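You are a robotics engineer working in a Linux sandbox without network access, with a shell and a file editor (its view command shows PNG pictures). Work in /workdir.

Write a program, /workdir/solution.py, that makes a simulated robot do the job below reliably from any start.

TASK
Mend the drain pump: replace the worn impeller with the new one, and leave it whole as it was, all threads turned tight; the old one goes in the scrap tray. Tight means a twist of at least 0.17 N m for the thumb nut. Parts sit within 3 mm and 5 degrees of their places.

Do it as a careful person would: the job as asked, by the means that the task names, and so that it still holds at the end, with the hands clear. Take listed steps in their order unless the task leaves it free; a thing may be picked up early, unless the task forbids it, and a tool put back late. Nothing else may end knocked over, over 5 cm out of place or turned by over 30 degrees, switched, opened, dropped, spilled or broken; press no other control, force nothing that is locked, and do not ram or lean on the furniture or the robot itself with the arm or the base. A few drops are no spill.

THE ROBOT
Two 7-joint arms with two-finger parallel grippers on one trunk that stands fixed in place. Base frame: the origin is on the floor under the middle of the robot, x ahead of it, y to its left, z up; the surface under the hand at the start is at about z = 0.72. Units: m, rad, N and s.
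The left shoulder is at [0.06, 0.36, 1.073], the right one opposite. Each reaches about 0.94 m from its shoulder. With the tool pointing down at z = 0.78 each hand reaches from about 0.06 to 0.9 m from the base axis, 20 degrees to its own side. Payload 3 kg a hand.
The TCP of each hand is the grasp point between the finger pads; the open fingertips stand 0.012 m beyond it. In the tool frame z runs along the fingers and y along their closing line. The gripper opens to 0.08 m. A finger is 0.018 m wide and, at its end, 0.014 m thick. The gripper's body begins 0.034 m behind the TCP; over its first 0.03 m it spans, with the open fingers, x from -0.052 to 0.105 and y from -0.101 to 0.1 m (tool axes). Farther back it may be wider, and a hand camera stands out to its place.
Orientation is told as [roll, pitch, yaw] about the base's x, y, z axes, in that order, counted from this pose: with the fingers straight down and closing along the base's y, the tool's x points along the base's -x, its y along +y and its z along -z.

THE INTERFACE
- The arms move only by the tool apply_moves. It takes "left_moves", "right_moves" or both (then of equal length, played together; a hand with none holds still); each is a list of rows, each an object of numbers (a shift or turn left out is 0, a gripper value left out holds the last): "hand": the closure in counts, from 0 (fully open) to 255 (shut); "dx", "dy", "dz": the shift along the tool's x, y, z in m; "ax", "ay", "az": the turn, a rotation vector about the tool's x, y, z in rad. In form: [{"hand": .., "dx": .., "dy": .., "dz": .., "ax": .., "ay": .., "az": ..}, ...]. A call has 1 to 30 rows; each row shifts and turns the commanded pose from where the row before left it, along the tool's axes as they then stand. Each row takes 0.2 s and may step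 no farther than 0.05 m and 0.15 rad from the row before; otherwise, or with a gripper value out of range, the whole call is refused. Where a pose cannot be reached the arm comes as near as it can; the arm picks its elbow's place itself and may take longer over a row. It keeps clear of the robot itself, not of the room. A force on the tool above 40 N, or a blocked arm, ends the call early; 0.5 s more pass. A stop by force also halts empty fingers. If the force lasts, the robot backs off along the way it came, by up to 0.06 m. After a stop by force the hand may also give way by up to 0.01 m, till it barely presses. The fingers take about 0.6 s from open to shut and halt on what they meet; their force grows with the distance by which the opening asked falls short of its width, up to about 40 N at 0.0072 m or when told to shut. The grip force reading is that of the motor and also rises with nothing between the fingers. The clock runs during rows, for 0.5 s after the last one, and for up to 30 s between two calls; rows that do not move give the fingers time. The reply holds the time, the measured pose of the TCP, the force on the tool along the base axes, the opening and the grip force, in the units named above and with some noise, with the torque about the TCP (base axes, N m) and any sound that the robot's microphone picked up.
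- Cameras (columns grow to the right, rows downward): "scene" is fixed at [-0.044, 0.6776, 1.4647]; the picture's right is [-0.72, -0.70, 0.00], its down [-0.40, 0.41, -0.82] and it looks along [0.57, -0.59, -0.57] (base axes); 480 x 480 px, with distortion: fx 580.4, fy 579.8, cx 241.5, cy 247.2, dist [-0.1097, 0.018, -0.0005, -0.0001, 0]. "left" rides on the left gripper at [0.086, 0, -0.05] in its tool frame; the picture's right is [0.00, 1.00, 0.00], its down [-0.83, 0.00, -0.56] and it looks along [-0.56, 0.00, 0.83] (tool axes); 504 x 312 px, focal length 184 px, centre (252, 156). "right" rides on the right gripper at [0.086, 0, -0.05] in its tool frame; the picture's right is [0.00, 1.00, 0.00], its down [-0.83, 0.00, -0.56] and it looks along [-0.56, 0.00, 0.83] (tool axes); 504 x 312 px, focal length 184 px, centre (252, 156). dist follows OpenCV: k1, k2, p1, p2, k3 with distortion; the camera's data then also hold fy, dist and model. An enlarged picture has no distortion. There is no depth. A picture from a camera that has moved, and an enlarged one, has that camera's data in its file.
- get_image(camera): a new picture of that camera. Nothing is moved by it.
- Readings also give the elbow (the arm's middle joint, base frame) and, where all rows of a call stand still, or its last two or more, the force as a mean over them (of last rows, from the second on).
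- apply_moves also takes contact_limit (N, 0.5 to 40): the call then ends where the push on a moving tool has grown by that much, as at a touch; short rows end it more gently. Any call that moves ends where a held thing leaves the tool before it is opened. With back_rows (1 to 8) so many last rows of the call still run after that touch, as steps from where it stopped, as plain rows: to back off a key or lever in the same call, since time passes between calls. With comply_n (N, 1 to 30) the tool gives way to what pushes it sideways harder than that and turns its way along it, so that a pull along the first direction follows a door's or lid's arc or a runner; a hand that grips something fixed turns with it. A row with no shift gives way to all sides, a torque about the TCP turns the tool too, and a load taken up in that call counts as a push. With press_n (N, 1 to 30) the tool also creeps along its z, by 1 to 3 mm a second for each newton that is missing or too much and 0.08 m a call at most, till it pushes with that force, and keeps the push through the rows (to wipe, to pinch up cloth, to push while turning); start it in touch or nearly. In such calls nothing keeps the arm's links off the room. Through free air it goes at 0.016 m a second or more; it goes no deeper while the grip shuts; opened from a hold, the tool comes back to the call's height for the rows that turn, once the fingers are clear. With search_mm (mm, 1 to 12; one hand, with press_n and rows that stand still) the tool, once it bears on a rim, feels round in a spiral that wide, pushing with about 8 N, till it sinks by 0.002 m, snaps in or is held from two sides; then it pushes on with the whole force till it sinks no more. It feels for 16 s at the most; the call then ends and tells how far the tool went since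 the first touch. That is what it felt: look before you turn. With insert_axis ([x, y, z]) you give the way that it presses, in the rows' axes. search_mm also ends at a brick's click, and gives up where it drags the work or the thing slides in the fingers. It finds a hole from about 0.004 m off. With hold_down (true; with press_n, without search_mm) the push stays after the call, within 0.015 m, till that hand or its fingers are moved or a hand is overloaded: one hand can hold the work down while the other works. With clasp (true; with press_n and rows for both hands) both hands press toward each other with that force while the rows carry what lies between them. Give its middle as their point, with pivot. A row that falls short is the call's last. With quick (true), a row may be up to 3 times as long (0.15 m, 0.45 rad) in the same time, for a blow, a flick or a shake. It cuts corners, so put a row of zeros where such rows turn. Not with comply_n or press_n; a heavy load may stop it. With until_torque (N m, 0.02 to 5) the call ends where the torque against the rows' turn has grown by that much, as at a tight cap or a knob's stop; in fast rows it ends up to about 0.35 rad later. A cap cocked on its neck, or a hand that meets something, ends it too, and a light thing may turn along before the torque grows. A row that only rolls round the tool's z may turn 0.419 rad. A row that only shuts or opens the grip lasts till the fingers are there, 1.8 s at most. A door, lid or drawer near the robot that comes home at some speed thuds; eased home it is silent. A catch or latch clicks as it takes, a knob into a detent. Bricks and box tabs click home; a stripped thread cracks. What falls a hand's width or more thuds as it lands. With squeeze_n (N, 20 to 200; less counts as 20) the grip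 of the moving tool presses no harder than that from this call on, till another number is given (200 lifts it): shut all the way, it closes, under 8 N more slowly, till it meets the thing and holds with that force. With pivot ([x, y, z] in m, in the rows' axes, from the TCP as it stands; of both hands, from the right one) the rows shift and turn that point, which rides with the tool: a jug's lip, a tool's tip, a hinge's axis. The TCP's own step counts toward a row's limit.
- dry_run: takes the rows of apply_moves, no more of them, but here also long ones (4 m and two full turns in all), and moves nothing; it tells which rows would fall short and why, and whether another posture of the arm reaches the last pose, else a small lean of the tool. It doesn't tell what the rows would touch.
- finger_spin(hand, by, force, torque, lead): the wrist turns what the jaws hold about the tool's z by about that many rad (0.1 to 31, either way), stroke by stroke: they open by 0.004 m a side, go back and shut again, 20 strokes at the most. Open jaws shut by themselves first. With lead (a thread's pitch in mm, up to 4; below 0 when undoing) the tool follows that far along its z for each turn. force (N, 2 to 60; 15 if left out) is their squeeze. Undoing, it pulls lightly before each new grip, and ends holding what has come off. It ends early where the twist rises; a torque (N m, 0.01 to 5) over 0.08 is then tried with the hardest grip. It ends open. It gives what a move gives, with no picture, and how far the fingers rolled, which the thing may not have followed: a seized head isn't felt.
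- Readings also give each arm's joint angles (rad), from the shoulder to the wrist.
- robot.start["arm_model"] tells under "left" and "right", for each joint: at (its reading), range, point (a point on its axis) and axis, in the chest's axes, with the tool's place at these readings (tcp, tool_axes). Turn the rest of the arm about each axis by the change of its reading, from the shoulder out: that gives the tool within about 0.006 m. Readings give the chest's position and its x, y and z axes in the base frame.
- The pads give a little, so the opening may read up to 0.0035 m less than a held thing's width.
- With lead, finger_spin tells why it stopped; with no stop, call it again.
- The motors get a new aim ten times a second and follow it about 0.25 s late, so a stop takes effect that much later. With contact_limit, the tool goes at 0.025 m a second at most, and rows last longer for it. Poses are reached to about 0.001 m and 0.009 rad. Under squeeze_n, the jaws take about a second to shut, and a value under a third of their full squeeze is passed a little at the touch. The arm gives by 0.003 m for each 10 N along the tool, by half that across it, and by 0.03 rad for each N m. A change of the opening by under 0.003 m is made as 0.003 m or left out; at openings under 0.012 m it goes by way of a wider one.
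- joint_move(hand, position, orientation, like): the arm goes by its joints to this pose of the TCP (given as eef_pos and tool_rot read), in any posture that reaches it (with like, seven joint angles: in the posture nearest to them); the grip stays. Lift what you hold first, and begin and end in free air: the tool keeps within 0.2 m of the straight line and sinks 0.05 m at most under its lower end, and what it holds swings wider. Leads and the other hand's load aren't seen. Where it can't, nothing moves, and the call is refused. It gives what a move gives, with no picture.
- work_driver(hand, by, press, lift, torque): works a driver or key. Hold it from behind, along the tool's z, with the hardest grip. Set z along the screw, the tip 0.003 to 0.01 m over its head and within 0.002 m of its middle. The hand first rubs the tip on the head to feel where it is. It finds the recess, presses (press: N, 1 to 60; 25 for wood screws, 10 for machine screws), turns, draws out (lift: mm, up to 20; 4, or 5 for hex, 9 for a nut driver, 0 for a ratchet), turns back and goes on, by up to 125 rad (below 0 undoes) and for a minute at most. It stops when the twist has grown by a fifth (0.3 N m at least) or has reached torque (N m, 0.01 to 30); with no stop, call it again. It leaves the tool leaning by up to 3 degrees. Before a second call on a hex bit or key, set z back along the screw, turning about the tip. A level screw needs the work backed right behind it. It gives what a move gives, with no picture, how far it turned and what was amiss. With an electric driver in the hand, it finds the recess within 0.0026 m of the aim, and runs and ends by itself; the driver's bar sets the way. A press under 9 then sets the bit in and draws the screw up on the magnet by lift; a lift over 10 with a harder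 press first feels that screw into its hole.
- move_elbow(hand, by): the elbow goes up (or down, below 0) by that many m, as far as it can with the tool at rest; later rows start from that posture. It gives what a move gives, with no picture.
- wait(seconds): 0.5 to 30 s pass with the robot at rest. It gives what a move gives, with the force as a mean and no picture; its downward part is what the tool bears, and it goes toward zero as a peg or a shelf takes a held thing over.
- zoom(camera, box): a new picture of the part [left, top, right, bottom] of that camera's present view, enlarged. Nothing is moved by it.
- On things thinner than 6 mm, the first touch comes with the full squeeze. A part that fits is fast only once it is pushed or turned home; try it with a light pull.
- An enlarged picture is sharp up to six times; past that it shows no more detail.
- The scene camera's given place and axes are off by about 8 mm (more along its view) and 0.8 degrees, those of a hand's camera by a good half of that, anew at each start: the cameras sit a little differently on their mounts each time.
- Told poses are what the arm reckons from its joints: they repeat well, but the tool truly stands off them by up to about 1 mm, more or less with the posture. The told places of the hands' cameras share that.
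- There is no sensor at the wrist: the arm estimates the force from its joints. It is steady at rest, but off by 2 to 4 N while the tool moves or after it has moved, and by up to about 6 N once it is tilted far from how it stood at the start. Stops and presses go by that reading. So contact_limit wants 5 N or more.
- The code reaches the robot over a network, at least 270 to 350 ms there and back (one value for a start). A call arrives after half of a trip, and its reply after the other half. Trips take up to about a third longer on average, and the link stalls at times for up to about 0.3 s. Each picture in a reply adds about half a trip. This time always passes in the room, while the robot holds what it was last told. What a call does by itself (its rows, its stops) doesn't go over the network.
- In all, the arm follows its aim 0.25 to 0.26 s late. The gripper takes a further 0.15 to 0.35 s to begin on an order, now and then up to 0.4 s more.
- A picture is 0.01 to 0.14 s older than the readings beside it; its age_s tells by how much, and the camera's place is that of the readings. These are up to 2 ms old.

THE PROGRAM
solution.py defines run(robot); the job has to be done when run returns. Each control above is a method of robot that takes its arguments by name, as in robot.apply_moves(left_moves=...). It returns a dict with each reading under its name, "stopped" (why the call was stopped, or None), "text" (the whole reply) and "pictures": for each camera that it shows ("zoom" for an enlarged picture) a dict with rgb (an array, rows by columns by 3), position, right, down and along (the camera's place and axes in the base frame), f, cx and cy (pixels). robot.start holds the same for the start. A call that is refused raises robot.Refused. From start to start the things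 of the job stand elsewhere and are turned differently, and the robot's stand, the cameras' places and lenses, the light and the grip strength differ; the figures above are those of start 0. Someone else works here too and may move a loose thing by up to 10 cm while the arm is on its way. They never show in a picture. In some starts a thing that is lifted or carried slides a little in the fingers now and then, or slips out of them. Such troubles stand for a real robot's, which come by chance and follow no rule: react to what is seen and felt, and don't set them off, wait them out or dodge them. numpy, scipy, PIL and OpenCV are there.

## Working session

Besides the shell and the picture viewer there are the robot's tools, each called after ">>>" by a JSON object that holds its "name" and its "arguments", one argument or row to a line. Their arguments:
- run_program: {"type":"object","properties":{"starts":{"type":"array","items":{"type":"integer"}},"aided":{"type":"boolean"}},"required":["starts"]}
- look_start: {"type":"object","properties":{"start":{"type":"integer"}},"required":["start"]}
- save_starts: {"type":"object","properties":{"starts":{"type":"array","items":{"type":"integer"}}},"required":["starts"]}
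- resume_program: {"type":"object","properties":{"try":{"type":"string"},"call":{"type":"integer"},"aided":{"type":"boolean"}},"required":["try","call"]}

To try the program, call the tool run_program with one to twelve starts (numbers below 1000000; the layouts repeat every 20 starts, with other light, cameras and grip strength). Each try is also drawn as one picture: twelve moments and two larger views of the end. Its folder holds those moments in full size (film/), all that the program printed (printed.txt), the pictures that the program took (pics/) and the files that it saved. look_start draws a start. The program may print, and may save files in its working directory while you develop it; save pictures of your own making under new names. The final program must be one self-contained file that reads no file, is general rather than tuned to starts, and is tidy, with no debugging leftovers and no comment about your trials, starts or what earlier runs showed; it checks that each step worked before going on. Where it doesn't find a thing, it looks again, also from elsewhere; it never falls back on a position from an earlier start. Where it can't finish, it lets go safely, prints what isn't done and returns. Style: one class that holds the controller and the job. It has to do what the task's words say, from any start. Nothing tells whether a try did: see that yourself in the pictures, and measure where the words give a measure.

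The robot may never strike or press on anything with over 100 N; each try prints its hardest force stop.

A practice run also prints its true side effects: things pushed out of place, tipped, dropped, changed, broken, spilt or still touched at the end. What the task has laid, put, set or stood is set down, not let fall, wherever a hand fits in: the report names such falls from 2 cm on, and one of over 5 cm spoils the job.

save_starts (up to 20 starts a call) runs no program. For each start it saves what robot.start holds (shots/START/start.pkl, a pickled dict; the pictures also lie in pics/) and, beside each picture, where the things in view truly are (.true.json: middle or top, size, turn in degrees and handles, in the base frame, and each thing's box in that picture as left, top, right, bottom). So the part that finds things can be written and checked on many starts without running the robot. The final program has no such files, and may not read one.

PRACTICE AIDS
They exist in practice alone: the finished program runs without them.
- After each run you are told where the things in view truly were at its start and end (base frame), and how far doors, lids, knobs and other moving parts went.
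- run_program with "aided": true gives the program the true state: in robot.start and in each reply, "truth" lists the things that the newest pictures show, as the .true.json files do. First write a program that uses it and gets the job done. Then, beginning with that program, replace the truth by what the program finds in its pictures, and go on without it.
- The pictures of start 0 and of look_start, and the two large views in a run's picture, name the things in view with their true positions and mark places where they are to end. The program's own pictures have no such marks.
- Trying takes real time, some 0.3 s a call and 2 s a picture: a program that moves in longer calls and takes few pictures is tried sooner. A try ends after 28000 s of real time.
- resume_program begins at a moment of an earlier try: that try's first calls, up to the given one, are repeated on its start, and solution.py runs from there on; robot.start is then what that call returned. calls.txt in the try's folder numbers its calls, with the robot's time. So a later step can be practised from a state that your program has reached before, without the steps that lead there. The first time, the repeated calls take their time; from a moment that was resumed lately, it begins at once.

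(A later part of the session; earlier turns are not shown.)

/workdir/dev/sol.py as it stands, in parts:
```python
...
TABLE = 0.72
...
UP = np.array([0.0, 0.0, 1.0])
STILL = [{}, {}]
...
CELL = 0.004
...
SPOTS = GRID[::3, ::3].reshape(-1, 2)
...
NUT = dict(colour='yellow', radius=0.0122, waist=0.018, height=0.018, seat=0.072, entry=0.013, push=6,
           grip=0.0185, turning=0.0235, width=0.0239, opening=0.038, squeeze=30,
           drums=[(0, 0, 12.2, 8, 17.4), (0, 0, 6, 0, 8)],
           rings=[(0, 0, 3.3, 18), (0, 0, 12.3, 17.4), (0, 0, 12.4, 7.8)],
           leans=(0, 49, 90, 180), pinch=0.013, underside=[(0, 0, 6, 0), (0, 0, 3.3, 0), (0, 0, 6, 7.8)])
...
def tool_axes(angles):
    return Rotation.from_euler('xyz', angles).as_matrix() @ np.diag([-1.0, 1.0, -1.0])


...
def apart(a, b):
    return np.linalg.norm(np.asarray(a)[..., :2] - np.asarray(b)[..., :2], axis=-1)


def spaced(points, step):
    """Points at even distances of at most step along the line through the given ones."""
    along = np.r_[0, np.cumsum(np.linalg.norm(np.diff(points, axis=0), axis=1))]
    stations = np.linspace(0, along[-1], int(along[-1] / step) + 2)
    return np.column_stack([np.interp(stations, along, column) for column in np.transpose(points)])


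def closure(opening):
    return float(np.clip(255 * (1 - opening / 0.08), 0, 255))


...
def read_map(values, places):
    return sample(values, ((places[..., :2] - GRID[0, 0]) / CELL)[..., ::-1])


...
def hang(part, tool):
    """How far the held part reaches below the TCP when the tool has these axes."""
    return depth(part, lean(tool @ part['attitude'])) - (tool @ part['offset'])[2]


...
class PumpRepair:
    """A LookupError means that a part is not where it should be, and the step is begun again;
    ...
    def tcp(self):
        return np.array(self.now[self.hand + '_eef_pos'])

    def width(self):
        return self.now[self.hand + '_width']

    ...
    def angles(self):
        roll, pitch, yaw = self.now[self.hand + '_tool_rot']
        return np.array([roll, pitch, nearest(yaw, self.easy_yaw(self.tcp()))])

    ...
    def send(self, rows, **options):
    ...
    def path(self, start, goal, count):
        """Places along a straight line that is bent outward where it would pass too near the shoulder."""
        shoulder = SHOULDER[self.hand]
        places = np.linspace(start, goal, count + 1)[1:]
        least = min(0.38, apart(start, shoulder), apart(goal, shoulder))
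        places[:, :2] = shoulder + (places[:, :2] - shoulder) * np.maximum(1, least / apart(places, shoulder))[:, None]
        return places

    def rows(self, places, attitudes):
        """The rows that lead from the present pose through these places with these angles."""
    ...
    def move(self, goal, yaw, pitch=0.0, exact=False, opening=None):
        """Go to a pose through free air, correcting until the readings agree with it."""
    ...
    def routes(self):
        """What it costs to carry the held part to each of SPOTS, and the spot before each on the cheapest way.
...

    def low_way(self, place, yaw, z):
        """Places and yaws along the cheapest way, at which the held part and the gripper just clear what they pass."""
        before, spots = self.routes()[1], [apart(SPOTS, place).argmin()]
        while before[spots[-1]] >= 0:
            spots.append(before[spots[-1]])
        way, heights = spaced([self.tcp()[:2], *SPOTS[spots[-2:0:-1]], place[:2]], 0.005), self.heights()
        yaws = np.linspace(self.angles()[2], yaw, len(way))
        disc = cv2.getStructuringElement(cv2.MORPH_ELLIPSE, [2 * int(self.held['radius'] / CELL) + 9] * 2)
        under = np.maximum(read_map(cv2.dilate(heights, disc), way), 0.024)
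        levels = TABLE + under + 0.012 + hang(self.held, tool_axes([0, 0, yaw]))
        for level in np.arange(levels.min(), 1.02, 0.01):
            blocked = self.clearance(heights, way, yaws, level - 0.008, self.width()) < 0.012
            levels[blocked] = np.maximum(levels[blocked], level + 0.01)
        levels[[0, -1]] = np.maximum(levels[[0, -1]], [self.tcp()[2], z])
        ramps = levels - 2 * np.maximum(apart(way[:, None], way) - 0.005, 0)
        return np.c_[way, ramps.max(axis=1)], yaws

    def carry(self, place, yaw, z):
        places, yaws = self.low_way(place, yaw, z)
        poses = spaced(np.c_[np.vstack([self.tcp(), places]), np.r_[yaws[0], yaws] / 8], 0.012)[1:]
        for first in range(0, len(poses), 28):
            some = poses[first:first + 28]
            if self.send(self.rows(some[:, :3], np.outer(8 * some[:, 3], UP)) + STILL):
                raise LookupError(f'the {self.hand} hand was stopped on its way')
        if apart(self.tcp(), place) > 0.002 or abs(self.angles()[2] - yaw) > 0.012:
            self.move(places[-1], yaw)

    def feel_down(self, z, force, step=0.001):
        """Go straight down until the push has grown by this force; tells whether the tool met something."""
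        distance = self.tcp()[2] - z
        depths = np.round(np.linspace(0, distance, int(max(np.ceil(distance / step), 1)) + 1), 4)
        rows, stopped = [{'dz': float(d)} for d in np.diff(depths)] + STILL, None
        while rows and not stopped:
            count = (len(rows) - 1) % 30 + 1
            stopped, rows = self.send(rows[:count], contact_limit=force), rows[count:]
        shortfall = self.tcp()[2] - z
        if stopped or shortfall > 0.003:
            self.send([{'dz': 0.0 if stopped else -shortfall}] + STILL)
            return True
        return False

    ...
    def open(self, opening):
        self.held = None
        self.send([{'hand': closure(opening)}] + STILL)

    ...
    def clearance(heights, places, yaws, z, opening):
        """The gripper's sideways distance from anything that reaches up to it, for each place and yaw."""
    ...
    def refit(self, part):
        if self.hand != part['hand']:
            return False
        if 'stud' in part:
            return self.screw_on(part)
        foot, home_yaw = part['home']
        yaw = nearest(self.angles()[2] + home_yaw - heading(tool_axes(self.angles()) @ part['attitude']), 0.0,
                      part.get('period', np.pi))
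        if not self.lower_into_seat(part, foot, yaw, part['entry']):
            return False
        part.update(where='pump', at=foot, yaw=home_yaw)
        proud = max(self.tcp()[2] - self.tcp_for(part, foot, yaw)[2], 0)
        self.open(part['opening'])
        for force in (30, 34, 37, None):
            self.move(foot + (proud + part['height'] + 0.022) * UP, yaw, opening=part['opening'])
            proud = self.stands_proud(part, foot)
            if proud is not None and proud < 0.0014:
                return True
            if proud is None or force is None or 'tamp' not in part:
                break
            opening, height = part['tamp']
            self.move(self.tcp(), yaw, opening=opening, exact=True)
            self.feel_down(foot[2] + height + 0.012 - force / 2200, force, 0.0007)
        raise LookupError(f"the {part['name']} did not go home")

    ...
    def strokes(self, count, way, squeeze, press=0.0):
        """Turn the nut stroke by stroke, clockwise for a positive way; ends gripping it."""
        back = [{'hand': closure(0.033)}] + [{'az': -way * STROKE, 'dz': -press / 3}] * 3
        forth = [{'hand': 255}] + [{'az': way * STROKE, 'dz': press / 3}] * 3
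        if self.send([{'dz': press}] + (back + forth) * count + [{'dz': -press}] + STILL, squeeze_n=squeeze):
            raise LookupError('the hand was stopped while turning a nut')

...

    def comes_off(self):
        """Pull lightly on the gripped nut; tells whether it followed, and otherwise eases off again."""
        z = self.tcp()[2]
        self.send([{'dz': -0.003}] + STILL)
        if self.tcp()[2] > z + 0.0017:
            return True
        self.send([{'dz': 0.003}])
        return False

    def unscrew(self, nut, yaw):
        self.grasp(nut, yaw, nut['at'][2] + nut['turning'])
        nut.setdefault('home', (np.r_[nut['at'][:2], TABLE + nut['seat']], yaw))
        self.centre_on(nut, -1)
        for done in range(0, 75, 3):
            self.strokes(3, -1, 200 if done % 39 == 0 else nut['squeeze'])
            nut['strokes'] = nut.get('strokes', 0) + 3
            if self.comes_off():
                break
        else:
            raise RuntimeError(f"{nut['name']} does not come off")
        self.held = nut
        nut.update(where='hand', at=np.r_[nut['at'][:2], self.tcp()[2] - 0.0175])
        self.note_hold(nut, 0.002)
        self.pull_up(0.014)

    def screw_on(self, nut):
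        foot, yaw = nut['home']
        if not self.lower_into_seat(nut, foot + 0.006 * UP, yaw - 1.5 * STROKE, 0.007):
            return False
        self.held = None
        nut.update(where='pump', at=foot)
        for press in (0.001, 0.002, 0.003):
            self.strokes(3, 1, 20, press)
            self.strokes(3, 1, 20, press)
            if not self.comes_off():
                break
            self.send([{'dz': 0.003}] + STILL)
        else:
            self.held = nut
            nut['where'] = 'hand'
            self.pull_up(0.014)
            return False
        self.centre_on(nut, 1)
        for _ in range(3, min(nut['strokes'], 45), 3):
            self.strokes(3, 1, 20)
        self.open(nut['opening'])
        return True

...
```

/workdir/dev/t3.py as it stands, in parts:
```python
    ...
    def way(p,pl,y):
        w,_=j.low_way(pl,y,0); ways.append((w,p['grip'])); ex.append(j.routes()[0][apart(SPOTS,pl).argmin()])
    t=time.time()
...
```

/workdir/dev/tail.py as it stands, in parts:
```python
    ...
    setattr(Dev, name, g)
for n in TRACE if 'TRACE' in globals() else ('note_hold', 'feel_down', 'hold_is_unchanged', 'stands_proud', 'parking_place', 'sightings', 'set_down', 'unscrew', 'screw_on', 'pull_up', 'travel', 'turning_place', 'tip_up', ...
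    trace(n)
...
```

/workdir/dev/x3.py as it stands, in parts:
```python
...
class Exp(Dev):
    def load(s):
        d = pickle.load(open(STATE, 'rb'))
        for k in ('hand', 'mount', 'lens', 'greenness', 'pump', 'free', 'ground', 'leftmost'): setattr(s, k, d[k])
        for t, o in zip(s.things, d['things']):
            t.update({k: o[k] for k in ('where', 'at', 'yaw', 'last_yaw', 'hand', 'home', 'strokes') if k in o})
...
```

```bash
cd /workdir; awk '/== refit thumb nut 2/{n++} n>=1&&n<=2' runs/039_start22/log.txt | cut -c1-220 | head -48; echo; grep -n "force on the tool rose\|above 40\|blocked" runs/039_start22/log.txt | cut -c1-260 | head
```

```text
== refit thumb nut 2 t 1436.5 #518
    travel left [[0.496, 0.3811, 0.72], 0.0, 0.9, 0.038] -> None tcp [496.4, 380.5, 899.5] yaw -0.5 F [0.6, -1.2, 1.5] w 0.0376 g 0.0 q [-1.96, 0.05, 1.9, 2.61, -0.08, 0.55, -0.0] 
      fit measure pic 78 #521 [495.2, 381.2, 719.9] d [0.26, 0.14, -0.15] yaw 23.9 lean 0.0 q 0.93 [([0.496, 0.382, 0.729], 132.0, 0)]
      fit measure pic 79 #528 [495.4, 381.4, 719.2] d [0.2, 0.19, -0.85] yaw 23.9 lean 0.0 q 0.81 [([0.496, 0.382, 0.729], 132.0, 0)]
    feel_down left [0.7385, 10, 0.003] -> False tcp [495.6, 380.9, 738.8] yaw 0.1 F [3.6, -0.1, -0.4] w 0.0376 g 0.1  
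      fit note_hold pic 80 #531 [495.4, 380.5, 719.4] d [-0.01, -0.15, 0.23] yaw 23.9 lean 0.0 q 0.94 [([0.496, 0.381, 0.729], 133.0, 1)]
      fit look_at_hold pic 80 #531 [495.0, 380.5, 719.8] d [-0.42, 0.02, 0.42] yaw 23.9 lean 0.7 q 0.95 [([0.496, 0.381, 0.729], 133.0, 1)]
    note_hold left ['thumb nut 2', 0.0003] -> None tcp [495.8, 380.8, 738.3] yaw 0.1 F [3.0, -0.4, 0.1] w 0.0238 g 30.3  off [0.31, -0.15, 18.91]
    travel left [[0.3597, 0.2809, 0.798], -1.6698] -> None tcp [359.8, 280.5, 845.1] yaw -95.6 F [1.1, 0.7, 0.3] w 0.0238 g 30.9 q [-0.64, -0.24, 1.09, 2.97, 0.66, 0.36, -1.86] 
      fit look_at_hold pic 81 #540 [359.5, 280.9, 808.7] d [0.04, 0.22, 0.35] yaw -71.7 lean 0.9 q 0.93 [([0.36, 0.281, 0.818], 38.0, 1)]
    hold_is_unchanged left ['thumb nut 2'] -> True tcp [359.6, 280.3, 827.3] yaw -95.5 F [-0.3, -0.4, 0.6] w 0.0238 g 30.7  
      ! #541 apply_moves stopped in row 15 (left hand): the force on the tool changed by as much as was asked; the commanded pose now lies on the row's lin [0.3595, 0.2808, 0.8171] [0.4, 0.5, 1.2] 0.0236
    feel_down left [0.8089, 6, 0.0008] -> True tcp [359.5, 280.8, 817.1] yaw -95.5 F [0.4, 0.0, 1.1] w 0.0236 g 30.2  
      ! #554 apply_moves stopped in row 3 (left hand): the force on the tool passed its limit at 66 N (the readings are from after the stop); the commanded [0.3596, 0.2802, 0.8187] [-0.8, -0.3, 0.4] 0.0236
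      ! #555 apply_moves stopped in row 6 (left hand): the held thing left the tool; the commanded pose is now the measured one [0.3598, 0.2803, 0.8292] [1.6, 0.2, 0.0] 0.0163
        truth [([0.45, 0.23, 0.801], -111.0, 0), ([0.36, 0.282, 0.804], -80.0, 0), ([0.267, 0.119, 0.729], 12.0, 0)]
        truth [([0.45, 0.23, 0.801], -111.0, 0), ([0.36, 0.282, 0.804], -80.0, 0), ([0.267, 0.119, 0.729], 12.0, 0)]
    pull_up raised LookupError('the thumb nut 2 slipped out of the fingers') #558
    screw_on raised LookupError('the thumb nut 2 slipped out of the fingers') #558
== refit thumb nut 2 t 1570.4 #560
    travel left [[0.3597, 0.2809, 0.792], -1.0473, 0.9505, 0.038] -> None tcp [359.6, 280.8, 951.0] yaw -60.1 F [0.7, 0.2, 0.2] w 0.038 g 0.1 q [-0.52, -0.81, 0.92, 2.91, 0.78, 0.96, -1.35] 
      fit measure pic 82 #562 [360.2, 281.3, 793.1] d [0.53, 0.33, 0.12] yaw 23.9 lean 0.0 q 0.94 [([0.36, 0.282, 0.804], -80.0, 0)]
      fit measure pic 83 #566 [360.0, 281.4, 793.7] d [-0.21, 0.18, 0.74] yaw 23.9 lean 0.0 q 0.78 [([0.36, 0.282, 0.804], -80.0, 0)]
    feel_down left [0.8172, 10, 0.003] -> False tcp [360.3, 281.5, 817.0] yaw -60.2 F [1.1, -1.0, 0.0] w 0.038 g 0.0  
      fit note_hold pic 84 #569 [359.7, 281.4, 793.7] d [-0.28, 0.04, -0.03] yaw 23.9 lean 0.0 q 0.86 [([0.36, 0.282, 0.804], -79.0, 0)]
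      fit look_at_hold pic 84 #569 [359.5, 281.7, 794.1] d [-0.17, 0.26, 0.42] yaw 23.9 lean 1.1 q 0.96 [([0.36, 0.282, 0.804], -79.0, 0)]
    note_hold left ['thumb nut 2', 0.0003] -> None tcp [360.0, 281.2, 817.0] yaw -59.7 F [1.1, -0.3, 0.3] w 0.0238 g 29.8  off [0.29, -0.22, 23.3]
      fit note_hold pic 85 #594 [359.5, 281.5, 800.8] d [-0.16, 0.02, -0.62] yaw 23.9 lean 0.0 q 0.88 [([0.359, 0.282, 0.81], 130.0, 0)]
      fit look_at_hold pic 85 #594 [359.3, 281.6, 801.1] d [-0.25, 0.12, 0.32] yaw 23.9 lean 0.9 q 0.95 [([0.359, 0.282, 0.81], 130.0, 0)]
    note_hold left ['thumb nut 2', 0.002] -> None tcp [360.6, 281.2, 818.9] yaw -23.8 F [4.8, 0.3, -1.5] w 0.0243 g 29.7  off [1.1, -0.04, 18.12]
    pull_up left [0.014] -> True tcp [359.7, 280.3, 832.9] yaw -24.2 F [1.5, 0.1, 0.2] w 0.0243 g 29.8  
    unscrew left ['thumb nut 2', -1.0473] -> None tcp [359.7, 280.3, 832.9] yaw -24.2 F [1.5, 0.1, 0.2] w 0.0243 g 29.8  
    travel left [[0.3597, 0.2809, 0.798], -1.6698] -> None tcp [359.4, 281.3, 845.5] yaw -95.7 F [2.4, -0.6, 0.7] w 0.0243 g 29.6 q [-0.65, -0.26, 1.12, 2.97, 0.68, 0.36, -1.87] 
      fit look_at_hold pic 86 #603 [359.2, 281.3, 808.8] d [-0.02, 0.33, 0.36] yaw -48.1 lean 0.9 q 0.94 [([0.36, 0.281, 0.818], 58.0, 0)]
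    hold_is_unchanged left ['thumb nut 2'] -> True tcp [359.2, 279.9, 826.6] yaw -95.8 F [0.8, -0.5, 1.5] w 0.0243 g 29.0  
      ! #604 apply_moves stopped in row 16 (left hand): the force on the tool changed by as much as was asked; the commanded pose now lies on the row's lin [0.3596, 0.2803, 0.8165] [0.4, 1.3, 0.5] 0.0241
    feel_down left [0.8081, 6, 0.0008] -> True tcp [359.6, 280.3, 816.5] yaw -95.8 F [0.1, 0.9, 0.8] w 0.0241 g 28.9  
      ! #617 apply_moves stopped in row 2 (left hand): the force on the tool passed its limit at 76 N (the readings are from after the stop); the commanded [0.3593, 0.2796, 0.8186] [0.1, 1.6, 4.0] 0.0236
      ! #618 apply_moves stopped in row 6 (left hand): the held thing left the tool; the commanded pose is now the measured one [0.3602, 0.2795, 0.8292] [2.4, 0.6, 1.4] 0.0
        truth [([0.45, 0.23, 0.801], -111.0, 0), ([0.36, 0.282, 0.804], -51.0, 0), ([0.267, 0.119, 0.729], 12.0, 0)]
        truth [([0.45, 0.23, 0.801], -111.0, 0), ([0.36, 0.282, 0.804], -51.0, 0), ([0.267, 0.119, 0.729], 12.0, 0)]
    pull_up raised LookupError('the thumb nut 2 slipped out of the fingers') #621
    screw_on raised LookupError('the thumb nut 2 slipped out of the fingers') #621
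```

```bash
cd /workdir; tail -32 runs/039_start28/log.txt | cut -c1-250; echo; grep -B6 -A3 "stopped on its way" runs/039_start21/log.txt | cut -c1-280
```

```text
      fit how_it_lies pic 92 #572 [471.1, 175.4, 720.1] d [-0.63, -0.36, 0.07] yaw -0.0 lean 0.0 q 0.04 
      fit how_it_lies pic 92 #572 [476.5, 167.1, 724.7] d [0.44, 0.15, 0.14] yaw 125.1 lean 48.6 q 0.02 
      fit how_it_lies pic 92 #572 [469.1, 179.9, 732.1] d [0.02, 0.39, -0.07] yaw 77.4 lean 90.2 q 0.04 
      fit how_it_lies pic 92 #572 [474.3, 174.7, 737.4] d [-0.39, -0.09, 0.04] yaw -180.0 lean 179.9 q 0.02 
    stand_up left ['thumb nut 1'] -> False tcp [480.1, 177.8, 880.6] yaw -11.0 F [-0.3, 0.4, -1.4] w 0.08 g 0.1  
    travel left [[0.5297, 0.1778], 0.7, 1.0] -> None tcp [530.0, 177.7, 1000.1] yaw 39.9 F [0.7, 0.4, -2.6] w 0.08 g 0.0 q [0.53, -0.04, -0.16, 2.31, -0.0, 0.87, 1.07] 
    travel left [[0.5297, 0.1778], -0.7, 1.0] -> None tcp [530.1, 177.4, 1000.3] yaw -39.9 F [0.5, 1.7, -1.6] w 0.08 g 0.0 q [0.53, -0.04, -0.16, 2.31, -0.01, 0.88, -0.32] 
    sightings left ['thumb nut 1', '..'] -> [array([0.528, 0.146, 0.72 ])] tcp [530.1, 177.4, 1000.3] yaw -39.9 F [0.5, 1.7, -1.6] w 0.08 g 0.0  
    travel left [[0.528, 0.146, 0.72], -2.2143, 0.88, 0.08] -> None tcp [528.1, 146.3, 879.8] yaw -126.9 F [-0.1, 1.2, 0.0] w 0.08 g 0.1 q [0.6, 0.22, -0.17, 2.35, 0.07, 0.57, -1.84] 
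    travel left [[0.528, 0.146, 0.72], -0.2143, 0.88, 0.08] -> None tcp [528.1, 145.9, 880.4] yaw -12.5 F [-0.3, 1.5, -0.5] w 0.08 g 0.0 q [0.82, 0.23, -0.38, 2.35, 0.16, 0.58, 0.1] 
      fit how_it_lies pic 96 #584 [531.2, 146.7, 719.5] d [0.16, -0.28, -0.51] yaw -0.1 lean 0.3 q 0.39 [([0.531, 0.146, 0.729], 32.0, 180)]
      fit how_it_lies pic 96 #584 [533.1, 137.9, 723.7] d [0.45, 0.21, -0.86] yaw 112.9 lean 49.7 q 0.33 [([0.531, 0.146, 0.729], 32.0, 180)]
      fit how_it_lies pic 96 #584 [540.1, 146.9, 732.1] d [0.1, -0.06, -0.07] yaw 179.4 lean 90.9 q 0.24 [([0.531, 0.146, 0.729], 32.0, 180)]
      fit how_it_lies pic 96 #584 [530.6, 146.3, 738.0] d [0.65, 0.26, 0.63] yaw 179.9 lean 179.3 q 0.60 [([0.531, 0.146, 0.729], 32.0, 180)]
    turning_place left ['thumb nut 1'] -> (array([ 0.232, -0.05 ,  0.72 ]), np.float64(-2.2207806176997336)) tcp [528.1, 145.9, 880.4] yaw -12.5 F [-0.3, 1.5, -0.5] w 0.08 g 0.0  
    travel left [[0.5308, 0.1462, 0.7375], 0.3972, 0.88, 0.0384] -> None tcp [530.9, 146.8, 879.9] yaw 22.5 F [-0.8, 1.8, -1.7] w 0.0384 g 0.0 q [0.87, 0.24, -0.43, 2.34, 0.18, 0.58, 0.69] 
    travel left [[0.232, -0.05, 0.72], -2.2208] -> None tcp [231.7, -50.1, 772.8] yaw -126.9 F [-1.5, 0.0, -3.7] w 0.0234 g 27.8 q [0.9, 0.39, 0.2, 2.54, -0.34, 0.24, -0.79] 
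    tip_up left ['thumb nut 1', [0.5306, 0.1463, 0.738], [[-0.9999, 0.0012, 0.0104], [0.0011, 1.0, -0.0056], [-0.0104, -0.0056, -0.9999]]] -> None tcp [231.6, -50.1, 820.1] yaw -127.2 F [-0.8, 1.1, -1.7] w 0.0797 g 0.1  
    travel left [[0.2359, -0.0444, 0.72], -2.9459, 0.88, 0.08] -> None tcp [236.1, -44.4, 879.7] yaw -168.8 F [0.1, 2.6, 0.1] w 0.0797 g 0.0 q [1.09, 0.05, 0.08, 2.6, -0.02, 0.5, -1.77] 
    travel left [[0.2359, -0.0444, 0.72], -0.9459, 0.88, 0.08] -> None tcp [235.8, -44.6, 880.3] yaw -54.3 F [-1.9, -0.9, -1.3] w 0.0797 g 0.1 q [1.02, 0.04, 0.14, 2.6, -0.0, 0.49, 0.22] 
      fit how_it_lies pic 98 #619 [246.7, -33.8, 719.5] d [-0.18, -0.38, -0.46] yaw -0.0 lean 0.8 q 0.41 [([0.246, -0.033, 0.729], -121.0, 180)]
      fit how_it_lies pic 98 #619 [243.9, -41.9, 723.3] d [-0.39, -0.2, -1.2] yaw 67.3 lean 50.2 q 0.41 [([0.246, -0.033, 0.729], -121.0, 180)]
      fit how_it_lies pic 98 #619 [236.5, -27.1, 732.3] d [-0.57, -0.23, 0.05] yaw -28.4 lean 89.9 q 0.34 [([0.246, -0.033, 0.729], -121.0, 180)]
      fit how_it_lies pic 98 #619 [246.3, -33.3, 737.5] d [-0.54, 0.15, 0.05] yaw -180.0 lean 179.6 q 0.64 [([0.246, -0.033, 0.729], -121.0, 180)]
    turning_place left ['thumb nut 1'] -> (array([ 0.232, -0.05 ,  0.72 ]), np.float64(-2.2207806176997336)) tcp [235.8, -44.6, 880.3] yaw -54.3 F [-1.9, -0.9, -1.3] w 0.0797 g 0.1  
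    travel left [[0.2463, -0.0333, 0.7375], -2.2208, 0.88, 0.0384] -> None tcp [246.1, -32.6, 880.4] yaw -127.4 F [-1.5, 2.4, -2.1] w 0.039 g 0.1 q [0.99, 0.03, 0.14, 2.62, -0.01, 0.5, -1.09] 
    travel raised Refused('row 1 steps farther than a row can; nothing moved') #633
    tip_up raised Refused('row 1 steps farther than a row can; nothing moved') #633
    stand_up raised Refused('row 1 steps farther than a row can; nothing moved') #633
    parking_place left ['thumb nut 1', {'left'}] -> (array([ 0.244, -0.014,  0.72 ]), np.float64(0.0)) tcp [246.0, -33.5, 777.0] yaw -127.2 F [-0.9, 0.4, -2.5] w 0.0237 g 28.8  
    travel raised Refused('row 1 steps farther than a row can; nothing moved') #633
end 1593.8 pics 98 cpu 22

    hold_is_unchanged left ['thumb nut 2'] -> True tcp [359.5, 132.2, 827.6] yaw -95.4 F [-1.3, -0.7, -1.0] w 0.0242 g 24.8  
      ! #561 apply_moves stopped in row 15 (left hand): the force on the tool changed by as much as was asked; the commanded pose now lies on the row's lin [0.3601, 0.1316, 0.817] [0.0, -1.2, 1.6] 0.0242
    feel_down left [0.8087, 6, 0.0008] -> True tcp [360.1, 131.6, 817.0] yaw -95.4 F [-0.2, -1.2, 1.6] w 0.0242 g 24.1  
    screw_on left ['thumb nut 2'] -> True tcp [360.1, 132.3, 815.6] yaw -95.7 F [-0.6, -1.0, 0.5] w 0.0382 g 0.0  
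== refit thumb nut 3 t 1743.6 #585
      ! #587 apply_moves stopped in row 9 (left hand): the arm was blocked; the commanded pose is now the measured one [0.4373, 0.3637, 0.992] [0.0, -0.5, 1.6] 0.0382
    travel raised LookupError('the left hand was stopped on its way') #587
== refit thumb nut 3 t 1750.8 #588
    travel left [[0.42, 0.58], 0.0, 1.02] -> None tcp [419.6, 579.9, 1020.2] yaw 0.1 F [-1.1, -0.2, 0.6] w 0.0503 g 0.0 q [0.9, -1.21, -1.21, 2.45, -1.08, 1.51, 0.26] 
    travel right [[0.2433, 0.0699, 0.72], 0.0, 0.9, 0.038] -> None tcp [242.6, 69.6, 900.2] yaw 0.0 F [-0.8, -1.5, -0.4] w 0.0374 g 0.1 q [-0.68, -0.2, 1.88, 2.5, 0.34, 0.61, 0.92] 
```

```bash
cd /workdir; for s in 20 21 23 24 25 26 28 29 30 31; do grep -A1 "passed its limit" runs/039_start$s/log.txt | sed -e 's/(the readings.*commanded//' -e 's/apply_moves stopped in//' -e 's/the force on the tool passed its limit//' | cut -c5-130 | paste - - | tr -s ' '; done; grep -h "left the tool" -A1 runs/039_start28/log.txt | cut -c1-250; python3 - <<'EOF'
import pickle
d=pickle.load(open('/workdir/shots/0/start.pkl','rb')) if __import__('os').path.exists('/workdir/shots/0/start.pkl') else None
print([j['range'] for j in d['arm_model']['left']['joints']] if 'joints' in d['arm_model']['left'] else d['arm_model']['left'])
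EOF
cat > dev/x5.py <<'EOF'

def run(robot):
    s = PumpRepair(robot); s.hand = 'left'
    def show(t):
        tr = robot.get_image(camera='left')['truth']
        if isinstance(tr, dict): tr = tr['things']
        print(t, np.round(s.tcp() * 1000, 1), s.now['left_contact_force'], s.width(), s.now['left_gripper_force'], (s.now['stopped'] or '')[20:90],
              [(x['centre'], x['yaw']) for x in tr if 'nut' in x['name'] and apart(x['centre'], s.tcp()) < 0.01], s.now['left_joint angles'][3])
    show('start')
    s.strokes(3, 1, 20, 0.001); show('s1')
    s.strokes(3, 1, 20, 0.001); show('s2')
    s.send([{'dz': -0.003}] + STILL); show('pull')
    s.send([{'dz': 0.003}] + STILL); show('push')
    for sq in (20, 30, 200):
        s.open(0.033); show('open')
        s.send([{'hand': 255}] + STILL, squeeze_n=sq); show('grip %d' % sq)
        s.send([{'dz': -0.001}] * 3 + STILL); show('pull')
        s.send([{'dz': 0.001}] * 3 + STILL); show('push')
EOF
cat dev/sol.py dev/x5.py > solution.py
```

```text
 ! #384 row 29 (left hand): at 44 N (the readings are from after the stop); the commande [0.3898, 0.1311, 0.789] [-1.4, 0.3	feel_down left [0.7747, 30, 0.0007] -> True tcp [389.9, 131.1, 788.9] yaw -15.2 F [-3.4, 0.3, 5.3] w 0.0218 g 0.0 
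 ! #362 row 27 (left hand): at 43 N (the readings are from after the stop); the commande [0.39, 0.0801, 0.7893] [-0.5, -0.8	feel_down left [0.7747, 30, 0.0007] -> True tcp [390.0, 80.1, 789.2] yaw 15.5 F [0.0, 0.2, 4.0] w 0.0222 g 0.9 
 ! #393 row 30 (left hand): at 41 N (the readings are from after the stop); the commande [0.438, 0.1297, 0.7889] [-1.2, -0.	feel_down left [0.7747, 30, 0.0007] -> True tcp [437.9, 129.8, 788.9] yaw 15.9 F [-0.8, -1.4, 4.9] w 0.0217 g 0.1 
 ! #392 row 29 (left hand): at 42 N (the readings are from after the stop); the commande [0.4399, 0.0785, 0.7893] [-4.4, 2.	feel_down left [0.7747, 30, 0.0007] -> True tcp [439.9, 78.5, 789.2] yaw -15.2 F [-2.5, 2.7, 5.2] w 0.0217 g 0.1 
 ! #370 row 28 (left hand): at 42 N (the readings are from after the stop); the commande [0.3898, 0.13, 0.7892] [-0.5, -0.5	feel_down left [0.7747, 30, 0.0007] -> True tcp [389.9, 130.0, 789.1] yaw 14.6 F [-3.8, 1.0, 5.2] w 0.0218 g 0.0 
 ! #351 row 29 (left hand): at 42 N (the readings are from after the stop); the commande [0.4413, 0.1796, 0.7892] [-5.5, 1.	feel_down left [0.7747, 30, 0.0007] -> True tcp [441.3, 179.7, 789.2] yaw 15.3 F [-0.7, -0.5, 4.7] w 0.022 g 0.0 
 ! #117 row 1 (left hand): at 52 N [0.3597, 0.2319, 0.8164] [-1.2, 0.5, -1.8] 0.0237	 fit note_hold pic 26 #120 [359.8, 231.9, 802.1] d [0.11, 0.15, 1.13] yaw -0.2 lean 0.0 q 0.48 [([0.36, 0.232, 0.802], -24.0,
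	 ! #402 row 23 (left hand): at 42 N (the readings are from after the stop); the commande [0.3895, 0.1802, 0.7892] [-1.7, -0
feel_down left [0.7747, 30, 0.0007] -> True tcp [389.5, 180.2, 789.2] yaw -15.9 F [-3.8, 0.1, 5.7] w 0.0214 g 0.0 	
 ! #388 row 21 (left hand): at 40 N (the readings are from after the stop); the commande [0.4405, 0.0297, 0.7894] [0.0, -0.	feel_down left [0.7747, 30, 0.0007] -> True tcp [440.8, 29.6, 789.4] yaw -15.2 F [0.0, -0.1, 0.7] w 0.0216 g 0.1 
 ! #368 row 29 (left hand): at 43 N (the readings are from after the stop); the commande [0.3905, 0.1294, 0.7892] [0.0, -2.	feel_down left [0.7747, 30, 0.0007] -> True tcp [390.5, 129.4, 789.2] yaw 13.5 F [-1.0, 0.0, 4.7] w 0.0218 g 0.1 
 ! #367 row 25 (left hand): at 42 N (the readings are from after the stop); the commande [0.441, 0.2307, 0.7897] [-1.3, -0.	feel_down left [0.7747, 30, 0.0007] -> True tcp [441.1, 230.7, 789.6] yaw -13.9 F [-2.1, -1.0, 4.1] w 0.0218 g 0.0 
      ! #121 apply_moves stopped in row 5 (left hand): the held thing left the tool; the commanded pose is now the measured one [0.3603, 0.2326, 0.8274] [-0.6, 0.9, -1.3] 0.0
        truth [([0.484, 0.021, 0.729], -110.0, 0), ([0.36, 0.232, 0.802], -24.0, 0), ([0.36, 0.128, 0.801], -90.0, 0)]
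--
      ! #147 apply_moves stopped in row 5 (left hand): the held thing left the tool; the commanded pose is now the measured one [0.3599, 0.2321, 0.8284] [-0.2, 2.0, -3.7] 0.0
        truth [([0.484, 0.021, 0.729], -110.0, 0), ([0.36, 0.232, 0.803], -170.0, 0), ([0.36, 0.128, 0.801], -90.0, 0)]
--
      ! #496 apply_moves stopped in row 13 (left hand): the held thing left the tool; the commanded pose is now the measured one [0.3906, 0.4113, 0.797] [0.0, 1.9, -1.7] 0.04
        truth [([0.431, 0.409, 0.755], -92.0, 0)]
--
      ! #560 apply_moves stopped in row 17 (left hand): the held thing left the tool; the commanded pose is now the measured one [0.4797, 0.1778, 0.8362] [0.1, 0.8, -3.2] 0.015
        truth [([0.531, 0.146, 0.729], 32.0, 180), ([0.485, 0.333, 0.729], 134.0, 0), ([0.257, 0.105, 0.729], 13.0, 0)]
{'at': [-0.05096, -0.28135, 0.00942, 2.28097, 0.00279, 1.14267, -0.04311], 'range': [[-2.86234, 2.86234], [-1.72788, 1.72788], [-2.86234, 2.86234], [0.10472, 3.03687], [-2.86234, 2.86234], [-0.57596, 3.12414], [-3.64774, 2.07694]], 'point': [[0.06, 0.36, 0.0], [0.06, 0.36, 0.0], [-0.0276, 0.3555, 0.3036], [0.0516, 0.3588, 0.3265], [0.4348, 0.3751, 0.2418], [0.4348, 0.3751, 0.2418], [0.5226, 0.3788, 0.1347]], 'axis': [[0.0, 0.0, -1.0], [-0.0509, 0.9987, 0.0], [0.2773, 0.0141, -0.9607], [-0.0418, 0.9991, 0.0026], [-0.9086, -0.0391, 0.4159], [-0.043, 0.9991, 0.0001], [0.0009, -0.0001, 1.0]], 'slides': [False, False, False, False, False, False, False], 'tcp': [0.5225, 0.3788, 0.0347], 'tool_axes': [[-1.0, 0.0002, 0.0009], [0.0002, 1.0, 0.0001], [-0.0009, 0.0001, -1.0]]}
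```

>>> {"name": "resume_program", "arguments": {
  "try": "039_start22",
  "call": 542,
  "aided": true
}}

```text
start 22: the program ran to its end; ended at 1545 s after 33 calls; force stops 1, the hardest at 44 N; side effects: pump nut1 is still touched; picture: runs/040_start22/film.png
truly, at the start (base frame, m): new impeller middle [0.501, 0.249, 0.735], turned 116.0 degrees; grey pump cover middle [0.405, 0.23, 0.822], turned -90.0 degrees; thumb nut middle [0.45, 0.23, 0.801], turned -90.0 degrees; thumb nut middle [0.36, 0.282, 0.801], turned -90.0 degrees; thumb nut middle [0.36, 0.178, 0.801], turned -90.0 degrees; scrap tray top [0.395, 0.031, 0.724], turned -113.0 degrees; pump leaflet middle [0.74, 0.216, 0.853], turned -98.0 degrees; scrap tray middle [0.395, 0.031, 0.735], turned -113.0 degrees
truly, at the end (base frame, m): grey pump cover middle [0.406, 0.23, 0.822], turned -90.0 degrees; thumb nut middle [0.45, 0.23, 0.801], turned -111.0 degrees; thumb nut middle [0.36, 0.282, 0.806], turned -21.0 degrees; thumb nut middle [0.267, 0.119, 0.729], turned 12.0 degrees; worn impeller middle [0.397, 0.031, 0.739], turned -74.0 degrees; scrap tray top [0.395, 0.031, 0.724], turned -113.0 degrees; scrap tray middle [0.395, 0.031, 0.735], turned -113.0 degrees; pump leaflet middle [0.74, 0.216, 0.853], turned -98.0 degrees
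start [359.5 280.8 816.8] [0.4, 0.0, 1.1] 0.0236 30.8  [([0.36, 0.282, 0.807], 38.0)] 2.986
s1 [359.5 281.1 816.7] [9.3, 0.2, -7.8] 0.0238 19.2  [([0.36, 0.282, 0.806], -170.0)] 2.991
s2 [359.5 281.2 816.6] [8.0, 3.0, -8.7] 0.0238 20.0  [([0.36, 0.282, 0.806], -21.0)] 2.991
pull [359.5 281.1 819. ] [9.4, 1.6, -7.9] 0.0238 19.8  [([0.36, 0.282, 0.806], -21.0)] 2.988
push [359.7 280.9 818.2] [-3.8, 2.9, 13.0] 0.0238 20.0  [([0.36, 0.282, 0.806], -20.0)] 2.988
open [359.6 281.  818.3] [0.6, 0.2, -0.3] 0.0329 0.0  [([0.36, 0.282, 0.806], -21.0)] 2.988
grip 20 [359.6 281.  818.3] [0.6, 0.1, -0.3] 0.0238 20.6  [([0.36, 0.282, 0.806], -21.0)] 2.988
pull [359.5 281.1 819.1] [7.0, -0.1, -13.6] 0.0238 20.2  [([0.36, 0.282, 0.806], -21.0)] 2.988
push [359.8 280.8 817.8] [-5.8, 2.6, 13.6] 0.0238 21.1  [([0.36, 0.282, 0.806], -21.0)] 2.988
open [359.7 280.9 817.8] [0.1, 0.0, 0.4] 0.0329 0.0  [([0.36, 0.282, 0.806], -21.0)] 2.988
grip 30 [359.7 280.9 817.9] [0.1, 0.1, 0.5] 0.0236 28.6  [([0.36, 0.282, 0.806], -21.0)] 2.988
pull [359.7 280.7 818.7] [8.3, -2.2, -16.2] 0.0236 28.6  [([0.36, 0.282, 0.806], -21.0)] 2.988
push [359.8 280.7 818.6] [-7.9, 1.8, 17.5] 0.0236 28.8  [([0.36, 0.282, 0.806], -21.0)] 2.986
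open [359.7 280.7 818.6] [-0.3, 0.0, 1.1] 0.0336 0.0  [([0.36, 0.282, 0.806], -21.0)] 2.986
grip 200 [359.7 280.7 818.6] [-0.2, 0.1, 1.1] 0.0236 33.7  [([0.36, 0.282, 0.806], -21.0)] 2.986
pull [359.7 280.7 818.6] [6.9, -1.9, -13.9] 0.0236 33.6  [([0.36, 0.282, 0.806], -21.0)] 2.988
push [359.8 280.7 818.5] [-9.0, 2.6, 19.0] 0.0236 34.0  [([0.36, 0.282, 0.806], -21.0)] 2.985
```

```bash
cd /workdir; python3 - <<'EOF'
s=open('/workdir/dev/sol.py').read()
def rep(a,b,n=1):
    global s
    assert s.count(a)==n,(a,s.count(a)); s=s.replace(a,b)
old=s[s.index("    def comes_off(self"):s.index("    def unscrew(")]
rep(old,'''    def comes_off(self):
        """Pull lightly on the gripped nut; tells whether it followed freely, and otherwise lets go of it."""
        z = self.tcp()[2]
        self.send([{'hand': 255}] + [{'dz': -0.001}] * 3 + STILL, squeeze_n=NUT['squeeze'])
        if self.tcp()[2] > z + 0.0017 and self.now[self.hand + '_contact_force'][2] > -7:
            return True
        self.send([{'hand': closure(0.033)}, {'dz': 0.003}])
        return False

''')
rep('''            self.send([{'dz': 0.003}] + STILL)
        else:
            self.held = nut''','''            self.feel_down(self.tcp()[2] - 0.003, 8)
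        else:
            self.held = nut''')
rep("for force in (30, 34, 37, None):","for force in (25, 31, 36, None):")
rep("self.feel_down(foot[2] + height + 0.012 - force / 2200","self.feel_down(foot[2] + height + 0.011 - force / 2200")
old=s[s.index("    def low_way(self"):s.index("    def feel_down(")]
rep(old,'''    def low_way(self, place, yaw, z):
        """Places and angles along the cheapest way, at which the held part and the gripper just clear what they pass."""
        before, spots = self.routes()[1], [apart(SPOTS, place).argmin()]
        while before[spots[-1]] >= 0:
            spots.append(before[spots[-1]])
        way, heights = spaced([self.tcp()[:2], *SPOTS[spots[-2:0:-1]], place[:2]], 0.005), self.heights()
        yaws = np.linspace(self.angles()[2], yaw, len(way))
        disc = cv2.getStructuringElement(cv2.MORPH_ELLIPSE, [2 * int(self.held['radius'] / CELL) + 9] * 2)
        under = np.maximum(read_map(cv2.dilate(heights, disc), way), 0.024)
        levels = TABLE + under + 0.012 + hang(self.held, tool_axes([0, 0, yaw]))
        for level in np.arange(levels.min(), 1.02, 0.01):
            blocked = self.clearance(heights, way, yaws, level - 0.008, self.width()) < 0.012
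            if not blocked.any():
                break
            levels[blocked] = np.maximum(levels[blocked], level + 0.01)
        levels[[0, -1]] = np.maximum(levels[[0, -1]], [self.tcp()[2], z])
        ramps = levels - 2 * np.maximum(apart(way[:, None], way) - 0.005, 0)
        return np.c_[way, ramps.max(axis=1), np.outer(yaws, UP)]

    def carry(self, place, yaw, z):
        scale = np.repeat([1, 8], 3)
        poses = np.vstack([np.r_[self.tcp(), self.angles()], self.low_way(place, yaw, z)])
        poses = spaced(poses / scale, 0.012)[1:] * scale
        for first in range(0, len(poses), 28):
            if self.send(self.rows(*np.hsplit(poses[first:first + 28], 2)) + STILL):
                raise LookupError(f'the {self.hand} hand was stopped on its way')
        if apart(self.tcp(), place) > 0.002 or abs(self.angles()[2] - yaw) > 0.012:
            self.move(poses[-1, :3], yaw)

''')
open('/workdir/dev/sol.py','w').write(s)
t=open('/workdir/dev/tail.py').read()
t=t.replace("'turning_place', 'tip_up'","'comes_off', 'turning_place', 'tip_up'")
open('/workdir/dev/tail.py','w').write(t)
t=open('/workdir/dev/t3.py').read()
t=t.replace("w,_=j.low_way","w=j.low_way")
open('/workdir/dev/t3.py','w').write(t)
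EOF
cd dev; python3 t3.py '036_start1*'
```

```text
1 llr [0.6 0.9 0.7 1.8 1.1 1.1 1.1 2.2 1.3] 5.3s
10 llr [0.5 0.7 0.7 2.3 1.  1.1 1.  2.1 1. ] 5.3s
11 rlr [0.7 0.6 0.9 2.4 1.3 1.8 1.5 1.7 1.5] 5.4s
14 llr [0.6 0.6 0.8 1.5 1.  1.5 1.  2.2 1.1] 5.6s
15 llr [0.8 0.5 0.4 1.5 1.  1.3 1.  1.5 1.3] 5.0s
```

```bash
cd /workdir; cp dev/sol.py dev/sol_v9.py; cat dev/sol.py dev/tail.py > solution.py
```

```text
(no output)
```

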